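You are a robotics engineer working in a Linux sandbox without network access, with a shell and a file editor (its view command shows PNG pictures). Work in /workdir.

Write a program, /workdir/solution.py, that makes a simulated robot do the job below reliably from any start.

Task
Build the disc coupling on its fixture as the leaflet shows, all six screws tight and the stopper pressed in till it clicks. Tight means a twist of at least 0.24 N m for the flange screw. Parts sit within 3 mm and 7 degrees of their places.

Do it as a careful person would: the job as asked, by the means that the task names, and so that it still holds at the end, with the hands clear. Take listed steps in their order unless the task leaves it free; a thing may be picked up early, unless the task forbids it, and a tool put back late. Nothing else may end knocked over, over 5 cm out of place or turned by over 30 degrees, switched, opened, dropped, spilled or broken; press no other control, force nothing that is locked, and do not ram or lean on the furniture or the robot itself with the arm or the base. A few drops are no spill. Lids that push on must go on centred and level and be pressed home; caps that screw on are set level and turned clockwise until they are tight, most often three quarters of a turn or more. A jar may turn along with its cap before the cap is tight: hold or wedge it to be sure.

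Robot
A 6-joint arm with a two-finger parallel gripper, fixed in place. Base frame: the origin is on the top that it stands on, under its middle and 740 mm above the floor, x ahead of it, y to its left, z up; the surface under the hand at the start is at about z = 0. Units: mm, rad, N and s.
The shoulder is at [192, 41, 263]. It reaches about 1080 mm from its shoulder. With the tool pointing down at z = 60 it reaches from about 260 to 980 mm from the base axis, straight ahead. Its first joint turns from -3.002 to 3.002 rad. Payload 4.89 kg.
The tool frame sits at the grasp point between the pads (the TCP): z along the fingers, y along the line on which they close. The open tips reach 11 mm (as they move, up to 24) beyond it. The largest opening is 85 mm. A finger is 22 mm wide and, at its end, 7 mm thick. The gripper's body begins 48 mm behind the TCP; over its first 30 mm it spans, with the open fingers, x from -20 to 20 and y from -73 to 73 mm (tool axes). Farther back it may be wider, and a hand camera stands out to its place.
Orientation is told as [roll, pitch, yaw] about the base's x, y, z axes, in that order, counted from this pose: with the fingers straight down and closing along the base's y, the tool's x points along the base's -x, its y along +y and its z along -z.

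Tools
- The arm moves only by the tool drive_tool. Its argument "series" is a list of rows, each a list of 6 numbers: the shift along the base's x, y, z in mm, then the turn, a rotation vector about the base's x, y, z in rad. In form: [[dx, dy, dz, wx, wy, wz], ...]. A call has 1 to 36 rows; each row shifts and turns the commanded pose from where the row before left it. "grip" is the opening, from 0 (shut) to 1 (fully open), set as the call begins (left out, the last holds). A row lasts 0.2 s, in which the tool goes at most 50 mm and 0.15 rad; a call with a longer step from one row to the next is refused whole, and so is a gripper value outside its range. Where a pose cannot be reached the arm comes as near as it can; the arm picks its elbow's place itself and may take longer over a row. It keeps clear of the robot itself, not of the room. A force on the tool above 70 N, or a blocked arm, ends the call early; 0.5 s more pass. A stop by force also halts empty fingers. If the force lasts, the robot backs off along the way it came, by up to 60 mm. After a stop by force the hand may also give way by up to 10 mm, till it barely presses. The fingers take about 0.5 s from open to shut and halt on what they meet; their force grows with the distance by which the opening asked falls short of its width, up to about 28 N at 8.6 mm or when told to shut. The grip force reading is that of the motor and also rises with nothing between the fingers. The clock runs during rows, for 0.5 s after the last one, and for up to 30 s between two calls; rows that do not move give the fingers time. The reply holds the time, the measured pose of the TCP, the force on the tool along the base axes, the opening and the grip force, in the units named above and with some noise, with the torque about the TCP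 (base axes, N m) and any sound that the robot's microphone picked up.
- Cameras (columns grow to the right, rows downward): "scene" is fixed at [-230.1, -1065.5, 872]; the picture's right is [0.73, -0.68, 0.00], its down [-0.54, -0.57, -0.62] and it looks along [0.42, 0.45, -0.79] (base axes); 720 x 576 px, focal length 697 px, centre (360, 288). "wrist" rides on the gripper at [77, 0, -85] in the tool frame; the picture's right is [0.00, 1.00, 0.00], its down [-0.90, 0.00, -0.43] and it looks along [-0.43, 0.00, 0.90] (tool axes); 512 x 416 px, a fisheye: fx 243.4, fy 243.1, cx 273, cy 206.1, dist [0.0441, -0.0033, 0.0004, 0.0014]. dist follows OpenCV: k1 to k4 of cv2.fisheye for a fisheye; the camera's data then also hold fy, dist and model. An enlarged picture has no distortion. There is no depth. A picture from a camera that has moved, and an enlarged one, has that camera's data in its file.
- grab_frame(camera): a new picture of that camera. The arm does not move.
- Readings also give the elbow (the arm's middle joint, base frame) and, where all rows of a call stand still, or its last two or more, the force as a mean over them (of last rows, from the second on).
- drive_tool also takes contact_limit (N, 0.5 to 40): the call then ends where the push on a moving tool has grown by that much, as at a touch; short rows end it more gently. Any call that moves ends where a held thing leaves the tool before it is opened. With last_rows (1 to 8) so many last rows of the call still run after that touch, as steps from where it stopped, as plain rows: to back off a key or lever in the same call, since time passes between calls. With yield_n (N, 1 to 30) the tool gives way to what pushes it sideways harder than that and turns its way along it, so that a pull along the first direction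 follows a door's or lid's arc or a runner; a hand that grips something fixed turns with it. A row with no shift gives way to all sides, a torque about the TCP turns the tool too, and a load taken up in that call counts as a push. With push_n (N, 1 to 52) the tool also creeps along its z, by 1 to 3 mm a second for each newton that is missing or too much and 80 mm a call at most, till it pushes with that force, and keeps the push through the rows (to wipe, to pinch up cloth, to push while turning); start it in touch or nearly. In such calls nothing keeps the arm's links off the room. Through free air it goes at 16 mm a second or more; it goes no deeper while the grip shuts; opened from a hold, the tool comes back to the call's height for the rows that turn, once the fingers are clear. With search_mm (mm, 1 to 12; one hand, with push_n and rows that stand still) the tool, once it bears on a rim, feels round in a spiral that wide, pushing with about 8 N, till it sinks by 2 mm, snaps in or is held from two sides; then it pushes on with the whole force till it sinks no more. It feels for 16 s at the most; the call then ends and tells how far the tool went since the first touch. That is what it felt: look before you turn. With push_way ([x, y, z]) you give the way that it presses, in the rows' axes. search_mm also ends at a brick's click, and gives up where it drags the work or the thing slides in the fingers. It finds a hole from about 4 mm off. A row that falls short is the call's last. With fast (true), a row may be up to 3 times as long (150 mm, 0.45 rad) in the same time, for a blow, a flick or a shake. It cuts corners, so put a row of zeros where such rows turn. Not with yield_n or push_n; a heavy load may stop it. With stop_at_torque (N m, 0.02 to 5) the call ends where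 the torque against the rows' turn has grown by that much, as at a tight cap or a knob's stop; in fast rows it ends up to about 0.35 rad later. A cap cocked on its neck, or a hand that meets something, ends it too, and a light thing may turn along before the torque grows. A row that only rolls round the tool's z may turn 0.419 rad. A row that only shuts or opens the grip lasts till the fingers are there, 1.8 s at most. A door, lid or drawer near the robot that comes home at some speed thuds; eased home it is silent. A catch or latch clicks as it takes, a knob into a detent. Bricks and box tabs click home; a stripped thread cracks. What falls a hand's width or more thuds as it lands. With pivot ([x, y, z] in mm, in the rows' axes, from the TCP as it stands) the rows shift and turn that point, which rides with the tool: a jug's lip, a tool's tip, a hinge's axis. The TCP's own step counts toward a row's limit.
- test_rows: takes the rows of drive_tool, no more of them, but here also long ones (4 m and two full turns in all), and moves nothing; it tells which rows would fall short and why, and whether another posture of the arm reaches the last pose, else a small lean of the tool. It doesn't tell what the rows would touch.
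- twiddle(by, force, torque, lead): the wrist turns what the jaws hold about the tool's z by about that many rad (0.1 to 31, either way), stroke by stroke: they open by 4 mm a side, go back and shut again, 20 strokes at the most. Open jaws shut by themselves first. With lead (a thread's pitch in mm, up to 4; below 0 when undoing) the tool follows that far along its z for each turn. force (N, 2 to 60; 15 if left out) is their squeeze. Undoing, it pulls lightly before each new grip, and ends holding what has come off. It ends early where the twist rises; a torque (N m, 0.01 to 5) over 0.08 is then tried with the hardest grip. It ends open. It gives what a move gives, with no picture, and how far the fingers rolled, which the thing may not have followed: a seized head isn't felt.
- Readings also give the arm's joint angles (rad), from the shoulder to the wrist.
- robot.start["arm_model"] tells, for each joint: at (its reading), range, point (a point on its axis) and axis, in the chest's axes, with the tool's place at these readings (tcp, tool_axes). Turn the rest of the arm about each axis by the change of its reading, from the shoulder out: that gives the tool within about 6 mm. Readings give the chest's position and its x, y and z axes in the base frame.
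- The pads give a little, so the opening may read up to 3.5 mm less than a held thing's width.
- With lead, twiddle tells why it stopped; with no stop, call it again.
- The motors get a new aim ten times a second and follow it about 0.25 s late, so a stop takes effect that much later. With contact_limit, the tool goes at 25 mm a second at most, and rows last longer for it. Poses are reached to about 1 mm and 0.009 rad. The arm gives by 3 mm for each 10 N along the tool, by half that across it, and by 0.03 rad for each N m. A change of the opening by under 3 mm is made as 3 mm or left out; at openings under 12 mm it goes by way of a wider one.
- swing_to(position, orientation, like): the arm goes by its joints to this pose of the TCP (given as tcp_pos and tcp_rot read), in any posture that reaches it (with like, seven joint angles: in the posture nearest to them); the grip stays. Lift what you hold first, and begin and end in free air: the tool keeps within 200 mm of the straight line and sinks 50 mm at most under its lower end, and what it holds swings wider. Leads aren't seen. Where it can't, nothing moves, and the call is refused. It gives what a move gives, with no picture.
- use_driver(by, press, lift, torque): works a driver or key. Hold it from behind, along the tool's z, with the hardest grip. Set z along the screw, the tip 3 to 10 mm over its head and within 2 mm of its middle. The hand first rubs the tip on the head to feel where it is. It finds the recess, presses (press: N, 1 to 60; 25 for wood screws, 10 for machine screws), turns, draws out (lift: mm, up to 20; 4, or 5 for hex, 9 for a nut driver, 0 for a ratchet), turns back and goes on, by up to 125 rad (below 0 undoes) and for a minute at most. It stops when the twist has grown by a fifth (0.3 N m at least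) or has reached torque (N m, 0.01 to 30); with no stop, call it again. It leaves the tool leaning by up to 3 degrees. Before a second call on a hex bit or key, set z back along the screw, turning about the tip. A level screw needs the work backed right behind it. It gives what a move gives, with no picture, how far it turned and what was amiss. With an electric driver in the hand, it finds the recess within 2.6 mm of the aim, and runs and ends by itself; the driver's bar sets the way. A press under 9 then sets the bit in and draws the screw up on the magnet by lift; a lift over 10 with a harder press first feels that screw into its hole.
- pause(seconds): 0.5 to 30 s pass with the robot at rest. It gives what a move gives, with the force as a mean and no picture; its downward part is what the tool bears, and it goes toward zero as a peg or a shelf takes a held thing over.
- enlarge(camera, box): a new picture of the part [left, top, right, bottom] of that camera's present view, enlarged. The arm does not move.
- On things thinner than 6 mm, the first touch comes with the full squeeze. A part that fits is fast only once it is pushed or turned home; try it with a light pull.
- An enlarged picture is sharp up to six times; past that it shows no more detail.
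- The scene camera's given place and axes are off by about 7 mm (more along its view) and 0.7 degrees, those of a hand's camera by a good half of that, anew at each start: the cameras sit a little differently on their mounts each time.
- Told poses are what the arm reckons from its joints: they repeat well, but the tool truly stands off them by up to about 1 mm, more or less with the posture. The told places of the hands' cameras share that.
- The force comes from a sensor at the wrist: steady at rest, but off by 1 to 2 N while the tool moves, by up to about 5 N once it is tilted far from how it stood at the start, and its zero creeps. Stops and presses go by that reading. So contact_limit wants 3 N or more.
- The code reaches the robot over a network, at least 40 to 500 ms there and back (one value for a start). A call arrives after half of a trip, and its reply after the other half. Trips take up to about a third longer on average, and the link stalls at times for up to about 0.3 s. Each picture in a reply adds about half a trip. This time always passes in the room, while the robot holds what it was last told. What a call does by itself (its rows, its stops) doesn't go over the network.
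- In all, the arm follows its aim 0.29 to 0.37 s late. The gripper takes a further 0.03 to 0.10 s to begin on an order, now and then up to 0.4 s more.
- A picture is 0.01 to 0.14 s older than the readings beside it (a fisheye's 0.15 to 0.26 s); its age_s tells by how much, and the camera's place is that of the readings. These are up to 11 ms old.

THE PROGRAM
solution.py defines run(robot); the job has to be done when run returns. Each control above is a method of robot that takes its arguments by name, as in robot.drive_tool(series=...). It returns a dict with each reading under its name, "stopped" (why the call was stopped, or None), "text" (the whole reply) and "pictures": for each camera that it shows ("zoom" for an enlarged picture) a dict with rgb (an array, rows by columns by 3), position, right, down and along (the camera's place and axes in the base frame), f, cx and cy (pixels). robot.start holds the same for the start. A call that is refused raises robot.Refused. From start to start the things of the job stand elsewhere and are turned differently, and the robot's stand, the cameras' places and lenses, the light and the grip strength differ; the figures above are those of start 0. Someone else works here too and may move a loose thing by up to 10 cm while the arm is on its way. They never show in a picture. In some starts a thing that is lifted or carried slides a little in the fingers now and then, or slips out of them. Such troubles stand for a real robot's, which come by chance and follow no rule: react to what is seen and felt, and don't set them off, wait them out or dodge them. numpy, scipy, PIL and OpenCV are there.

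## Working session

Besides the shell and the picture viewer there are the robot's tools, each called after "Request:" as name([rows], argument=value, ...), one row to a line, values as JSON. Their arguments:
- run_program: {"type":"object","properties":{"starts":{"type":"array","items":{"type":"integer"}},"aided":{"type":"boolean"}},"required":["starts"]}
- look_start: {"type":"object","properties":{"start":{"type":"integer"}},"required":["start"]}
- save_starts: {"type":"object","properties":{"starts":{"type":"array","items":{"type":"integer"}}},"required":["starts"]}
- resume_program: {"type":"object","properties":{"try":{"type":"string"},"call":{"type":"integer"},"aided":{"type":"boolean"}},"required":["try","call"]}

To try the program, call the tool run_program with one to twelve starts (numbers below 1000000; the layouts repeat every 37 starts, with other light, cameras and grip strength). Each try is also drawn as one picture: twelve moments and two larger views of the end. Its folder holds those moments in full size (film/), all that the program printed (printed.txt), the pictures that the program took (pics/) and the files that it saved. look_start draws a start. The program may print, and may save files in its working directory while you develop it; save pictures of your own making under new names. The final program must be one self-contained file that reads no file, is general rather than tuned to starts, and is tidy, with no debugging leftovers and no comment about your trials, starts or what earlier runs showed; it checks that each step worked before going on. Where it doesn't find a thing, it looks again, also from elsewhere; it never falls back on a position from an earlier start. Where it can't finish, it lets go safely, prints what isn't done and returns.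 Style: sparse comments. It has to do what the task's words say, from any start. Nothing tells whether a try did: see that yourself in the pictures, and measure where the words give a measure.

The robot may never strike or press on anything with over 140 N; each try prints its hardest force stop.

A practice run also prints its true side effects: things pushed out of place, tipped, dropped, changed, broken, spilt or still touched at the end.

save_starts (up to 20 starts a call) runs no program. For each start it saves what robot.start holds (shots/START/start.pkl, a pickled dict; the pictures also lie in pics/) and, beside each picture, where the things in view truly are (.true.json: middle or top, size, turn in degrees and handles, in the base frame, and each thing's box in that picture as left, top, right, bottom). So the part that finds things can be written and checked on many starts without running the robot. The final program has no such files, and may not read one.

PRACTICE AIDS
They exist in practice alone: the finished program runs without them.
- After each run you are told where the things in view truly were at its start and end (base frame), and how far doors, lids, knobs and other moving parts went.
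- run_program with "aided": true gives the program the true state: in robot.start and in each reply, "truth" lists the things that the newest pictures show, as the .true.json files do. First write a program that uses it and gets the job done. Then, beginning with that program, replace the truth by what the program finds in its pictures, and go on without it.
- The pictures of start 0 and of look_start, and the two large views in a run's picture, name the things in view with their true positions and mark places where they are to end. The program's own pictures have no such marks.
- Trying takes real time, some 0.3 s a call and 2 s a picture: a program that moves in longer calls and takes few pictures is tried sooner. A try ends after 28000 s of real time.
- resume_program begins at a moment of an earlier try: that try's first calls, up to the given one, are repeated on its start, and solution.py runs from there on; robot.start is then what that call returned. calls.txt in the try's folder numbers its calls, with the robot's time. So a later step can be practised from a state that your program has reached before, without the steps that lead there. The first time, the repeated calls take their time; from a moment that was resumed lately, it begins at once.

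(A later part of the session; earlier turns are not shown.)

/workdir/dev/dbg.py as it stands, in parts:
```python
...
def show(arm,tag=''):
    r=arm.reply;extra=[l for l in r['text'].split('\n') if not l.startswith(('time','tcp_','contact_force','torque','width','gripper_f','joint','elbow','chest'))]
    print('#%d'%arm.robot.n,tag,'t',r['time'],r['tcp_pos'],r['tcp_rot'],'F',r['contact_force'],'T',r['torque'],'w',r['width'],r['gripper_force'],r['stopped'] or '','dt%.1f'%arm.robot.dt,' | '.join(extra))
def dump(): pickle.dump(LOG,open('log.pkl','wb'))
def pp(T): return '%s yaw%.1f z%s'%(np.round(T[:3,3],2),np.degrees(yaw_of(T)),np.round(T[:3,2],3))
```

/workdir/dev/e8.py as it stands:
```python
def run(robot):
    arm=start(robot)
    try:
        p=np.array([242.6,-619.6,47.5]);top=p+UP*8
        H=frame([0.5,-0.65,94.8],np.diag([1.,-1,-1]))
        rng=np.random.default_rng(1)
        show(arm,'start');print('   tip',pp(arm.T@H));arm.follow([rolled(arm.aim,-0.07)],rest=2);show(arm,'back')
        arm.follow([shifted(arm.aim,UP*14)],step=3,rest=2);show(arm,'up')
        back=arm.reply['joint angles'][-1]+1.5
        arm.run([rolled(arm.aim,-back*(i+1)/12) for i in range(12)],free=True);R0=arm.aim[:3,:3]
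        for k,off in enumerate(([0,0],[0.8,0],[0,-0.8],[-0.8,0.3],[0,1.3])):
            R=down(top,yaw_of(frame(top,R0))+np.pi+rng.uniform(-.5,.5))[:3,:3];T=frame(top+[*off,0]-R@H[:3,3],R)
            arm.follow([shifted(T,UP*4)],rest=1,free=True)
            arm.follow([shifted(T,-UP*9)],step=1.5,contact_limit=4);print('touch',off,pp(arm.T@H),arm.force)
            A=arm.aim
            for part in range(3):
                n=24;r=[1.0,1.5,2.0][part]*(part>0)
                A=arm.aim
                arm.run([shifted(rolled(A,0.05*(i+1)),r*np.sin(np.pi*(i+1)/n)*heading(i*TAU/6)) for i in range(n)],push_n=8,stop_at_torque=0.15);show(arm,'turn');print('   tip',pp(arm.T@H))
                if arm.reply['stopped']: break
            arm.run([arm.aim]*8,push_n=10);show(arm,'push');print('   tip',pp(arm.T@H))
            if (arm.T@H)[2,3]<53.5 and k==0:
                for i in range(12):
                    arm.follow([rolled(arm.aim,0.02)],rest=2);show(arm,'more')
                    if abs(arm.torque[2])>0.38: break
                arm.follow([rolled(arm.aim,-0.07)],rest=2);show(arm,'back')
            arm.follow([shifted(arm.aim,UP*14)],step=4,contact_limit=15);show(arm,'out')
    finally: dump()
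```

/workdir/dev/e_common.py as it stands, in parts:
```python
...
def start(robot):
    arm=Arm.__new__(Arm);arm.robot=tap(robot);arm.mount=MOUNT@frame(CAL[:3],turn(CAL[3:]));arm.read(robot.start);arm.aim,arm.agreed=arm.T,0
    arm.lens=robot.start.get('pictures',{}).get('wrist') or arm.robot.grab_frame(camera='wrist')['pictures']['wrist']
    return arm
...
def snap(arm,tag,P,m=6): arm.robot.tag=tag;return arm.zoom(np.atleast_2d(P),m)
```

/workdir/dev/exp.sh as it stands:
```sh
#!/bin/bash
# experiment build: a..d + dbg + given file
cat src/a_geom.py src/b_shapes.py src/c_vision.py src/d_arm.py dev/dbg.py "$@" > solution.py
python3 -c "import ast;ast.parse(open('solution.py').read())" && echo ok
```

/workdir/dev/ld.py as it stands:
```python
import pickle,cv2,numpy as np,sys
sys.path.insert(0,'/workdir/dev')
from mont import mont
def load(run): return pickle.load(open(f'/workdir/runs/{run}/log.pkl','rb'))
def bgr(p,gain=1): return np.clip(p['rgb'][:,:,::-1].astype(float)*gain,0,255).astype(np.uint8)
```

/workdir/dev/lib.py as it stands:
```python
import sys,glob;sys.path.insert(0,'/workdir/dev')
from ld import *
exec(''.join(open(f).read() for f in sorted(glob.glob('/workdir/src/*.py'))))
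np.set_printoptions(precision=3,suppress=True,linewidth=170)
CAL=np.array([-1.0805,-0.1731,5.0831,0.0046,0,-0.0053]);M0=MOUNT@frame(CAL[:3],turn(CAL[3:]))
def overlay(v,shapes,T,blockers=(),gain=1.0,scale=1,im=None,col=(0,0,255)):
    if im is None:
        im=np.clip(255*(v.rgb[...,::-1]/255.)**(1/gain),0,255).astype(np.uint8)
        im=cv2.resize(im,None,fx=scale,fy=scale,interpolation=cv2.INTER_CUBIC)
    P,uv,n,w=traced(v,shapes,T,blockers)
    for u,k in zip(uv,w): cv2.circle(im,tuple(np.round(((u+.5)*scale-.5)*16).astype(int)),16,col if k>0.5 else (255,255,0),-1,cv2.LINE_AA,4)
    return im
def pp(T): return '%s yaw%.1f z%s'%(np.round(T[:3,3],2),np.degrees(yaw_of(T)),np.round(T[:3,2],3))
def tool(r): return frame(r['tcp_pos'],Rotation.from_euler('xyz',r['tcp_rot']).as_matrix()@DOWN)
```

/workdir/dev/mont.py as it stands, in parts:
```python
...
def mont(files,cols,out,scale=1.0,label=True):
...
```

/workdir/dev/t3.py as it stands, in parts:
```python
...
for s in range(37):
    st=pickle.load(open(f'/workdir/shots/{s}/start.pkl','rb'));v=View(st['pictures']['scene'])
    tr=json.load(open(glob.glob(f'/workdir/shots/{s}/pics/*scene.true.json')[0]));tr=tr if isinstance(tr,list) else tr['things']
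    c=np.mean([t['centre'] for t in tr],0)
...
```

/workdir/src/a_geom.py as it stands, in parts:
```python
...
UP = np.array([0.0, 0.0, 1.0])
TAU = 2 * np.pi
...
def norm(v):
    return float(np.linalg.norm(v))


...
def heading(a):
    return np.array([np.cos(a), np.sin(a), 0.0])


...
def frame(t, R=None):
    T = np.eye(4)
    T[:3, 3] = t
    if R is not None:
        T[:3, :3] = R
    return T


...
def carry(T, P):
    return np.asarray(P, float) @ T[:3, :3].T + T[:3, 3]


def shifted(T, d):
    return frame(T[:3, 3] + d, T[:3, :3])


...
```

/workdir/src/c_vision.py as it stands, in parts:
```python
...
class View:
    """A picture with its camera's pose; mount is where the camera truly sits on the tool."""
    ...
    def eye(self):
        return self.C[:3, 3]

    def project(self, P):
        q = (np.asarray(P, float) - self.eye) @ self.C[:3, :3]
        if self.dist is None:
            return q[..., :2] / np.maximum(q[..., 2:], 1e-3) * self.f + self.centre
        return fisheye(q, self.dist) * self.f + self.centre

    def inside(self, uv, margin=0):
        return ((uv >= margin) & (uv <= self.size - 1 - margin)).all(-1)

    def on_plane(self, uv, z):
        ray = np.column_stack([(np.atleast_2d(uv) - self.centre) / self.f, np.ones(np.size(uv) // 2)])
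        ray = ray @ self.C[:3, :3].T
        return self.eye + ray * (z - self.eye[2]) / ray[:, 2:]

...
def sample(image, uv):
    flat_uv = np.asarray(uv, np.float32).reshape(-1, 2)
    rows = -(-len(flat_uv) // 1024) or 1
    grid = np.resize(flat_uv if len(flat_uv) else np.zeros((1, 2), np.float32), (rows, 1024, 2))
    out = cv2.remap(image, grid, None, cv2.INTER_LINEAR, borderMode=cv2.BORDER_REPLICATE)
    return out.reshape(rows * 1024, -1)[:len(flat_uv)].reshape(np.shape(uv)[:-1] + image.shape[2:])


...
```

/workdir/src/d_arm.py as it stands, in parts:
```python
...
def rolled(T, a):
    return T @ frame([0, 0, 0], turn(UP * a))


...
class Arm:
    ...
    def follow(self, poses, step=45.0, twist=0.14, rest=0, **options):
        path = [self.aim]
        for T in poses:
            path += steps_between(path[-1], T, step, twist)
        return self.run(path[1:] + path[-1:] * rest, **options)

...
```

```bash
cd /workdir
cat > dev/e9.py <<'E'

def run(robot):
    arm=start(robot)
    try:
        p=np.array([243,-620.3,47.5]);top=p+UP*6
        H=frame([0.5,-0.65,94.8],np.diag([1.,-1,-1]))
        arm.run([arm.aim]*4,push_n=6);show(arm,'push')
        for i in range(16):
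            arm.follow([rolled(arm.aim,-0.025)],rest=1);show(arm,'backlash')
            if arm.torque[2]<-0.06: break
        arm.follow([rolled(arm.aim,0.0125*i)],rest=1)
        R=arm.aim[:3,:3]
        for k,mode in enumerate(('plain','yield','wiggle','yield','wiggle')):
            A=arm.aim
            if mode=='plain': arm.follow([shifted(A,UP*14)],step=2,rest=2)
            if mode=='yield': arm.follow([shifted(A,UP*14)],step=2,rest=2,yield_n=1)
            if mode=='wiggle': arm.run([shifted(rolled(A,0.02*(-1)**i),UP*1.4*(i+1)+0.8*heading(i*2)) for i in range(10)]+[shifted(A,UP*14)]*2)
            show(arm,mode);print('   tip',pp(arm.T@H))
            snap(arm,'tip',carry(arm.T@H,[[0,0,0],[0,0,-10]]),10)
            T=frame(top-R@H[:3,3],R)
            arm.follow([shifted(T,UP*3),shifted(T,-UP*7)],step=1.5,contact_limit=5);print('touch',pp(arm.T@H),arm.force)
            for part in range(4):
                n=24;r=[1.0,1.5,2.0,2][part];A=arm.aim
                arm.run([shifted(rolled(A,0.05*(i+1)),r*np.sin(np.pi*(i+1)/n)*heading(i*TAU/6)) for i in range(n)],push_n=6,stop_at_torque=0.12);print('   tip',pp(arm.T@H))
                if arm.reply['stopped']: break
            arm.run([arm.aim]*4,push_n=6);show(arm,'push')
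            if k==4: break
            arm.follow([rolled(arm.aim,-0.06)],rest=1);show(arm,'back');R=arm.aim[:3,:3]
        for i in range(14):
            arm.follow([rolled(arm.aim,0.06)],twist=0.03,rest=1);show(arm,'more')
    finally: dump()
E
dev/exp.sh dev/e_common.py dev/e9.py
```

```text
ok
```

Request:
resume_program(try="014_start0", call=216)

```text
start 0: the program ran to its end; ended at 578 s after 78 calls; force stops 0; side effects: cp key is still touched; picture: runs/017_start0/film.png
truly, at the start (base frame, mm): thick lobed hub middle [115.0, -493.0, 16.0], turned -115.0 degrees; flex disc middle [394.0, -613.0, 6.0], turned -89.0 degrees; thin lobed hub middle [322.0, -387.0, 16.0], turned 75.0 degrees; spacer bush middle [248.0, -815.0, 8.0], turned -18.0 degrees; spacer bush middle [128.0, -809.0, 8.0], turned -124.0 degrees; spacer bush middle [245.0, -536.0, 8.0], turned -100.0 degrees; spacer bush middle [272.0, -750.0, 8.0], turned -147.0 degrees; spacer bush middle [427.0, -951.0, 8.0], turned -162.0 degrees; spacer bush middle [159.0, -764.0, 8.0], turned 65.0 degrees; flange screw middle [432.0, -712.0, 7.0], turned 110.0 degrees; flange screw middle [211.0, -816.0, 7.0], turned -21.0 degrees; flange screw middle [314.0, -615.0, 11.0], turned -62.0 degrees; flange screw middle [153.0, -682.0, 7.0], turned 123.0 degrees; flange screw middle [287.0, -951.0, 7.0], turned -26.0 degrees; flange screw middle [212.0, -745.0, 7.0], turned -116.0 degrees; bore stopper middle [89.0, -865.0, 9.0], turned -16.0 degrees
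truly, at the end (base frame, mm): thick lobed hub middle [261.0, -650.0, 36.0], turned -90.0 degrees; flex disc middle [260.0, -650.0, 42.0], turned -90.0 degrees; thin lobed hub middle [322.0, -387.0, 16.0], turned 75.0 degrees; spacer bush middle [248.0, -815.0, 8.0], turned -18.0 degrees; spacer bush middle [243.0, -680.0, 39.0], turned -103.0 degrees; spacer bush middle [272.0, -750.0, 8.0], turned -147.0 degrees; spacer bush middle [427.0, -951.0, 8.0], turned -162.0 degrees; spacer bush middle [295.0, -650.0, 39.0], turned 65.0 degrees; flange screw middle [432.0, -712.0, 7.0], turned 110.0 degrees; flange screw middle [211.0, -816.0, 7.0], turned -21.0 degrees; flange screw middle [314.0, -615.0, 11.0], turned -62.0 degrees; flange screw middle [243.0, -619.0, 38.0], turned 170.0 degrees; flange screw middle [287.0, -951.0, 7.0], turned -26.0 degrees; flange screw middle [212.0, -745.0, 7.0], turned -116.0 degrees; bore stopper middle [89.0, -865.0, 9.0], turned -16.0 degrees; red hex key middle [238.0, -622.0, 110.0], turned 48.0 degrees
, 1.3, 6.0] T [0.12, -0.06, -0.01] w 15.5 28.0  dt3.0 
#52 wiggle t 491.6 [237.9, -621.0, 160.0] [-0.026, 0.005, 1.759] F [-0.8, 0.3, -1.5] T [-0.05, -0.13, -0.02] w 15.5 27.9  dt4.6 
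   tip [ 241.14 -621.37   65.25] yaw-79.2 z[-0.026  0.     1.   ]
touch [ 242.44 -619.57   53.75] yaw-79.2 z[-0.026  0.     1.   ] [-0.7  0.   1.3]
   tip [ 242.71 -620.1    53.69] yaw-81.9 z[-0.037 -0.003  0.999]
   tip [ 241.91 -620.78   53.59] yaw-81.9 z[-0.038 -0.003  0.999]
   tip [ 241.73 -620.77   53.6 ] yaw-81.9 z[-0.038 -0.001  0.999]
   tip [ 241.63 -620.77   53.6 ] yaw-81.9 z[-0.038 -0.001  0.999]
#59 push t 503.2 [235.4, -620.4, 148.4] [-0.038, 0.002, 1.712] F [0.9, 0.7, 6.0] T [0.02, -0.14, 0.01] w 15.5 28.2  dt4.4 mean force: [0.82, 0.41, 5.29]
#60 more t 505.2 [233.8, -620.0, 148.1] [-0.044, 0.003, 1.702] F [1.5, 0.2, 6.1] T [0.07, -0.23, 0.01] w 15.5 27.6  dt4.4 
#66 more t 554.1 [235.9, -620.6, 148.2] [-0.023, 0.002, 1.55] F [-3.3, -0.4, 6.1] T [-0.11, 0.11, 0.0] w 15.5 27.4  dt17.1 
#67 more t 556.0 [236.5, -620.4, 148.4] [-0.023, 0.0, 1.484] F [-1.9, -0.2, 6.4] T [0.01, -0.04, 0.0] w 15.5 27.8  dt4.6 
#68 more t 558.1 [236.8, -620.8, 148.4] [-0.024, -0.005, 1.431] F [-2.1, 0.3, 6.4] T [-0.02, -0.04, 0.01] w 15.5 28.1  dt5.2 
#69 more t 560.1 [237.0, -620.6, 148.4] [-0.026, -0.004, 1.37] F [-2.6, -0.5, 6.1] T [-0.08, -0.06, 0.0] w 15.5 27.3  dt4.8 
#70 more t 562.0 [237.0, -620.3, 148.3] [-0.026, -0.007, 1.306] F [-0.5, -0.5, 6.3] T [-0.05, -0.05, 0.0] w 15.5 27.5  dt4.8 
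#71 more t 564.0 [236.9, -620.5, 148.3] [-0.026, -0.009, 1.246] F [-0.8, -0.3, 5.7] T [-0.06, -0.09, 0.0] w 15.5 27.9  dt4.4 
#72 more t 566.0 [237.5, -620.5, 148.5] [-0.024, -0.005, 1.19] F [-0.1, 0.4, 6.1] T [-0.07, -0.1, 0.01] w 15.5 27.8  dt4.2 
#73 more t 567.9 [237.1, -620.8, 148.5] [-0.028, -0.014, 1.128] F [-1.6, -0.6, 5.7] T [-0.08, -0.09, 0.01] w 15.5 28.1  dt5.0 
#74 more t 569.9 [237.5, -620.8, 148.4] [-0.021, -0.016, 1.066] F [-0.4, 0.2, 5.4] T [-0.08, -0.08, 0.01] w 15.5 27.7  dt5.0 
#75 more t 571.9 [237.3, -620.5, 148.3] [-0.026, -0.014, 1.005] F [-0.6, -0.6, 4.2] T [-0.01, -0.19, 0.0] w 15.5 27.8  dt5.3 
#76 more t 573.8 [237.2, -620.6, 148.2] [-0.022, -0.017, 0.944] F [-0.6, 0.1, 6.1] T [-0.11, -0.08, 0.02] w 15.5 27.6  dt4.7 
#77 more t 575.8 [237.5, -621.0, 148.3] [-0.023, -0.019, 0.883] F [-1.0, -0.3, 6.4] T [-0.03, 0.0, 0.0] w 15.5 28.1  dt4.5 
#78 more t 577.8 [237.8, -620.9, 148.2] [-0.018, -0.019, 0.829] F [-1.1, -0.1, 5.9] T [-0.08, -0.15, 0.0] w 15.5 28.1  dt4.0
```

```bash
cd /workdir; cat runs/017_start0/printed.txt | sed 's/stopped in row.*/STOP/' | cut -c1-200 | head -42
```

```text
#2 push t 401.4 [242.1, -619.0, 143.5] [-0.01, -0.004, 2.211] F [-1.4, 2.9, 4.3] T [0.22, 0.05, 0.07] w 15.5 27.5  dt4.2 mean force: [-1.73, 2.94, 4.7]
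#3 backlash t 403.0 [241.9, -618.8, 143.5] [-0.01, 0.0, 2.229] F [-1.9, 1.6, 3.6] T [0.19, 0.02, 0.01] w 15.5 27.7  dt3.4 
#4 backlash t 404.6 [241.9, -619.0, 143.5] [-0.011, -0.002, 2.257] F [-2.5, 3.1, 6.0] T [0.28, 0.23, 0.01] w 15.5 27.7  dt3.2 
#5 backlash t 406.1 [241.9, -619.6, 143.6] [-0.012, -0.004, 2.285] F [-1.9, 3.0, 5.1] T [0.24, 0.12, 0.02] w 15.5 27.8  dt3.6 
#6 backlash t 407.6 [241.7, -619.5, 143.6] [-0.012, 0.0, 2.309] F [-1.3, 2.1, 5.8] T [0.08, -0.05, 0.0] w 15.5 28.1  dt4.0 
#7 backlash t 409.3 [241.8, -619.8, 143.6] [-0.014, -0.002, 2.332] F [-2.2, 3.4, 7.1] T [0.19, 0.09, -0.01] w 15.5 27.8  dt4.3 
#8 backlash t 410.9 [241.7, -619.8, 143.6] [-0.014, -0.002, 2.358] F [-0.9, 1.2, 5.1] T [0.11, -0.07, 0.0] w 15.5 28.0  dt3.8 
#9 backlash t 412.7 [241.5, -619.6, 143.6] [-0.014, 0.002, 2.382] F [-0.4, -0.1, 3.7] T [0.0, -0.05, -0.01] w 15.5 27.9  dt4.1 
#10 backlash t 414.2 [241.5, -619.7, 143.6] [-0.014, 0.002, 2.408] F [-0.8, 1.6, 7.2] T [0.07, 0.02, 0.0] w 15.5 28.0  dt3.2 
#11 backlash t 415.9 [241.5, -619.8, 143.6] [-0.014, 0.0, 2.435] F [-0.7, 0.8, 5.9] T [0.05, -0.05, -0.02] w 15.5 28.2  dt3.2 
#12 backlash t 417.4 [241.4, -619.4, 143.5] [-0.011, 0.003, 2.457] F [-1.0, 0.6, 5.2] T [0.03, -0.08, -0.03] w 15.5 27.2  dt3.6 
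#13 backlash t 419.0 [241.5, -619.5, 143.5] [-0.011, 0.003, 2.484] F [-1.3, 1.3, 6.3] T [0.02, -0.09, -0.06] w 15.5 27.5  dt3.6 
#14 backlash t 420.6 [241.5, -619.4, 143.6] [-0.009, 0.003, 2.508] F [-0.6, 0.7, 5.7] T [0.01, 0.01, -0.07] w 15.5 27.5  dt3.4 
#16 plain t 425.0 [242.0, -619.3, 155.7] [-0.009, 0.003, 2.373] F [-0.6, -0.4, -1.4] T [0.06, -0.08, 0.0] w 15.5 28.0  dt3.8 mean force: [-0.56, -0.25, -1.13]
   tip [ 243.61 -618.76   60.91] yaw-44.0 z[-0.008 -0.004  1.   ]
touch [ 243.51 -621.46   53.71] yaw-44.0 z[-0.008 -0.004  1.   ] [-0.4  0.2 -0.4]
   tip [ 243.49 -623.08   53.72] yaw-81.4 z[-0.016 -0.004  1.   ]
   tip [ 242.71 -622.46   53.82] yaw-81.4 z[-0.017 -0.003  1.   ]
   tip [ 242.61 -622.46   53.82] yaw-81.4 z[-0.017 -0.003  1.   ]
   tip [ 242.58 -622.27   53.82] yaw-81.4 z[-0.017 -0.005  1.   ]
#23 push t 438.5 [239.2, -622.4, 148.6] [-0.019, -0.002, 1.721] F [0.9, 0.4, 5.9] T [-0.01, -0.26, 0.01] w 15.5 27.7  dt4.7 mean force: [1.15, 0.19, 5.35]
#24 back t 440.0 [239.9, -622.6, 148.5] [-0.008, -0.004, 1.772] F [-0.7, 0.9, 6.2] T [0.13, -0.04, -0.01] w 15.5 27.7  dt3.8 
#25 yield t 443.0 [239.6, -622.1, 155.4] [-0.01, 0.017, 1.773] F [-0.9, -0.2, -0.8] T [0.01, -0.13, 0.02] w 15.5 28.0  dt6.2 mean force: [-0.68, -0.13, -0.69]
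   tip [ 241.59 -623.85   60.63] yaw-78.4 z[-0.013  0.015  1.   ]
touch [ 243.95 -621.21   53.74] yaw-78.0 z[-0.022 -0.006  1.   ] [-0.9 -0.2  0.8]
   tip [ 243.34 -621.62   53.76] yaw-81.8 z[-0.028 -0.004  1.   ]
   tip [ 242.64 -621.46   53.57] yaw-81.8 z[-0.032 -0.003  0.999]
   tip [ 242.54 -621.56   53.57] yaw-81.8 z[-0.032 -0.003  0.999]
   tip [ 242.26 -621.58   53.56] yaw-81.8 z[-0.03  -0.002  1.   ]
#32 push t 454.2 [237.2, -621.7, 148.4] [-0.03, -0.002, 1.712] F [0.8, 0.3, 6.5] T [0.01, -0.2, 0.0] w 15.5 28.2  dt4.0 mean force: [0.88, 0.17, 5.94]
#33 back t 455.7 [237.8, -621.9, 148.6] [-0.021, 0.003, 1.763] F [-0.9, 0.0, 6.4] T [0.07, -0.11, -0.01] w 15.5 27.7  dt3.2 
#34 wiggle t 459.3 [238.0, -621.7, 159.7] [-0.023, -0.004, 1.761] F [-0.5, 0.5, -1.1] T [-0.09, -0.07, -0.01] w 15.5 27.9  dt4.2 
   tip [ 240.8  -621.28   64.94] yaw-79.1 z[-0.022 -0.008  1.   ]
touch [ 242.53 -619.41   53.93] yaw-79.1 z[-0.02  -0.007  1.   ] [-1.4  0.2  0.3]
   tip [ 242.5  -620.     53.74] yaw-81.6 z[-0.023 -0.008  1.   ]
   tip [ 241.41 -619.93   53.65] yaw-81.6 z[-0.027 -0.006  1.   ]
   tip [ 240.31 -620.28   53.67] yaw-82.1 z[-0.033 -0.005  0.999]
   tip [ 238.91 -620.78   53.57] yaw-82.2 z[-0.033 -0.004  0.999]
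#41 push t 470.6 [233.6, -620.3, 148.1] [-0.032, 0.0, 1.707] F [0.6, 0.0, 4.2] T [0.0, -0.22, -0.01] w 15.5 27.5  dt4.1 mean force: [0.76, 0.44, 4.82]
#42 back t 472.2 [234.8, -621.0, 148.5] [-0.021, 0.002, 1.752] F [-0.6, 0.0, 5.0] T [-0.07, -0.14, 0.0] w 15.5 27.9  dt3.6 
#43 yield t 475.1 [234.4, -619.7, 155.3] [-0.019, -0.002, 1.754] F [-0.6, -0.1, -1.1] T [0.01, -0.09, -0.01] w 15.5 28.3  dt4.4 mean force: [-0.74, 0.09, -0.92]
   tip [ 236.87 -619.56   60.53] yaw-79.5 z[-0.018 -0.005  1.   ]
```

```bash
cd /workdir
cat > dev/t6.py <<'E'
from lib import *
import json
ims=[]
for s in range(37):
    st=pickle.load(open(f'/workdir/shots/{s}/start.pkl','rb'));v=View(st['pictures']['scene'])
    tr=json.load(open(glob.glob(f'/workdir/shots/{s}/pics/*scene.true.json')[0]))['things']
    P=np.array([t['centre'] for t in tr]);c=(P.max(0)+P.min(0))/2
    h=v.on_plane(v.centre,0)[0]
    print(s,c[:2].round(0),(h-c)[:2].round(0),'spread',np.linalg.norm(P-c,axis=1).max().round(0),'eye',v.eye.round(0),'tcp',st['tcp_pos'],st['tcp_rot'],'j6',st['joint angles'][-1])
    g=np.arange(-600,600,5.);X,Y=np.meshgrid(g+c[0],c[1]-g);Q=np.dstack([X,Y,0*X]);uv=v.project(Q)
    im=(sample(v.rgb,uv)*v.inside(uv)[...,None])[...,::-1].astype(np.uint8).copy();cv2.putText(im,str(s),(3,14),0,.5,(0,255,255));ims.append(im)
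mont(ims,8,'v/a.png',0.9)
E
python3 dev/t6.py
```

```text
0 [ 260. -669.] [-22. 103.] spread 327.0 eye [ -230. -1066.   872.] tcp [366.0, -524.8, 293.9] [0.0, 0.0, 0.0] j6 -1.265
1 [ 278. -676.] [ -34. -152.] spread 305.0 eye [ 29.  88. 622.] tcp [261.8, -558.0, 284.3] [0.0, 0.0, 0.002] j6 -1.452
2 [ 224. -646.] [-91.  72.] spread 311.0 eye [  56. -581. 1054.] tcp [361.8, -277.4, 299.2] [0.003, 0.0, 0.002] j6 -1.08
3 [ 632. -326.] [-103.   93.] spread 309.0 eye [ 492. -483. 1040.] tcp [584.8, -91.4, 296.0] [0.0, 0.0, 0.0] j6 -0.426
4 [ 194. -650.] [-57. -87.] spread 315.0 eye [-122. -512. 1120.] tcp [-359.0, -687.6, 442.3] [0.0, 0.0, 0.0] j6 -2.285
5 [ 246. -578.] [-52.  71.] spread 297.0 eye [  66. -867.  972.] tcp [243.8, -459.6, 266.8] [0.0, 0.0, -0.002] j6 -1.463
6 [ 216. -562.] [  9. 110.] spread 308.0 eye [-236. -955.  837.] tcp [356.8, -537.1, 346.7] [0.0, 0.0, 0.0] j6 -1.286
7 [ 689. -418.] [-107.  -73.] spread 324.0 eye [-108. -270.  679.] tcp [188.2, -592.8, 327.7] [0.002, 0.0, -0.002] j6 -1.578
8 [ 192. -664.] [ 59. 137.] spread 301.0 eye [ -350. -1075.   783.] tcp [324.9, -353.6, 348.7] [-0.002, 0.002, 0.002] j6 -1.237
9 [ 236. -614.] [ -32. -179.] spread 304.0 eye [-94. 117. 608.] tcp [57.7, -598.8, 344.2] [0.001, 0.0, 0.0] j6 -1.801
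10 [ 680. -276.] [-111.   -8.] spread 347.0 eye [ 694. -591.  979.] tcp [414.3, -280.8, 272.4] [0.0, 0.0, 0.0] j6 -0.97
11 [ 182. -666.] [ -17. -131.] spread 282.0 eye [-304.  242.  923.] tcp [106.7, -604.3, 252.7] [0.0, 0.0, 0.0] j6 -1.717
12 [ 213. -694.] [ -19. -133.] spread 296.0 eye [-316. -122.  656.] tcp [-119.0, -766.4, 302.2] [0.0, 0.0, 0.002] j6 -1.972
13 [ 270. -612.] [-16. -95.] spread 274.0 eye [ -3. 128. 604.] tcp [313.7, -516.4, 359.8] [0.0, 0.0, 0.0] j6 -1.349
14 [ 172. -600.] [ 16. 115.] spread 240.0 eye [ -349. -1022.   758.] tcp [273.7, -490.1, 254.2] [0.0, 0.0, 0.0] j6 -1.414
15 [ 262. -674.] [ 33. -82.] spread 298.0 eye [-41.  12. 865.] tcp [472.3, -181.7, 346.0] [-0.002, 0.0, 0.002] j6 -0.719
16 [ 572. -164.] [-148.   35.] spread 278.0 eye [ 532. -818.  871.] tcp [541.1, 8.8, 292.8] [0.0, 0.0, 0.002] j6 -0.265
17 [ 260. -602.] [24. 33.] spread 284.0 eye [  -71. -1041.   855.] tcp [-76.3, -772.2, 275.8] [-0.002, 0.0, 0.003] j6 -1.922
18 [ 258. -639.] [ 29. 181.] spread 279.0 eye [-292. -994.  849.] tcp [370.7, -220.9, 260.1] [0.0, 0.002, 0.002] j6 -0.977
19 [ 680. -322.] [ 1. 23.] spread 288.0 eye [-124. -400.  669.] tcp [445.1, -354.2, 309.3] [0.0, 0.0, 0.0] j6 -1.004
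20 [ 213. -708.] [ -6. -72.] spread 306.0 eye [-187. -586. 1058.] tcp [-261.6, -730.5, 441.9] [0.0, 0.0, 0.0] j6 -2.155
21 [ 658. -274.] [-109.  -29.] spread 337.0 eye [ 661. -854.  889.] tcp [203.9, -415.8, 278.9] [0.002, 0.0, 0.0] j6 -1.546
22 [ 212. -628.] [-40.  70.] spread 291.0 eye [ -250. -1001.   836.] tcp [90.1, -480.5, 332.5] [-0.002, 0.0, 0.0] j6 -1.791
23 [ 242. -617.] [  2. -86.] spread 349.0 eye [ 27. 143. 633.] tcp [314.7, -500.3, 344.7] [0.0, 0.0, 0.0] j6 -1.342
24 [ 232. -624.] [-21.  32.] spread 321.0 eye [ -327. -1008.   988.] tcp [-336.9, -698.6, 443.0] [0.0, 0.002, -0.002] j6 -2.253
25 [ 552. -270.] [-85. -19.] spread 359.0 eye [ 513. -498. 1042.] tcp [414.6, -323.8, 258.5] [0.0, 0.002, 0.0] j6 -1.023
26 [ 579. -242.] [-124.  -10.] spread 354.0 eye [ 454. -916.  854.] tcp [474.3, -245.8, 266.2] [0.0, 0.0, 0.0] j6 -0.817
27 [ 242. -715.] [-52.  45.] spread 290.0 eye [-235. -900. 1300.] tcp [41.9, -526.6, 274.9] [-0.002, 0.0, 0.0] j6 -1.862
28 [ 644. -352.] [-106.   72.] spread 275.0 eye [ 745. -828.  844.] tcp [528.8, -188.2, 347.2] [0.0, 0.0, 0.0] j6 -0.651
29 [278. 634.] [94. 22.] spread 314.0 eye [ 228. -141.  684.] tcp [174.9, 481.7, 312.8] [-0.002, 0.0, 0.0] j6 1.063
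30 [ 637. -380.] [ 12. -57.] spread 328.0 eye [-46. -19. 721.] tcp [582.7, 33.9, 308.7] [0.0, 0.0, 0.0] j6 -0.194
31 [ 230. -530.] [  -0. -138.] spread 315.0 eye [-116.  168.  654.] tcp [293.4, -395.5, 264.0] [-0.002, 0.0, 0.002] j6 -1.335
32 [ 210. -620.] [ -8. 124.] spread 308.0 eye [ -191. -1013.   831.] tcp [375.8, -239.7, 262.7] [0.0, 0.0, 0.0] j6 -0.995
33 [ 200. -538.] [-13.  65.] spread 339.0 eye [-154. -965.  849.] tcp [248.0, -394.1, 287.9] [0.0, -0.002, 0.0] j6 -1.438
34 [ 556. -258.] [-114.  -26.] spread 345.0 eye [ 500. -583. 1039.] tcp [143.9, -613.5, 302.6] [0.002, 0.0, -0.002] j6 -1.653
35 [ 254. -631.] [-115.  -49.] spread 277.0 eye [-92.  73. 707.] tcp [-18.2, -560.0, 268.8] [0.0, 0.0, 0.002] j6 -1.95
36 [ 244. -610.] [ 1. -5.] spread 298.0 eye [   8. -510.  993.] tcp [311.7, -366.5, 293.7] [0.002, 0.002, 0.0] j6 -1.274
```

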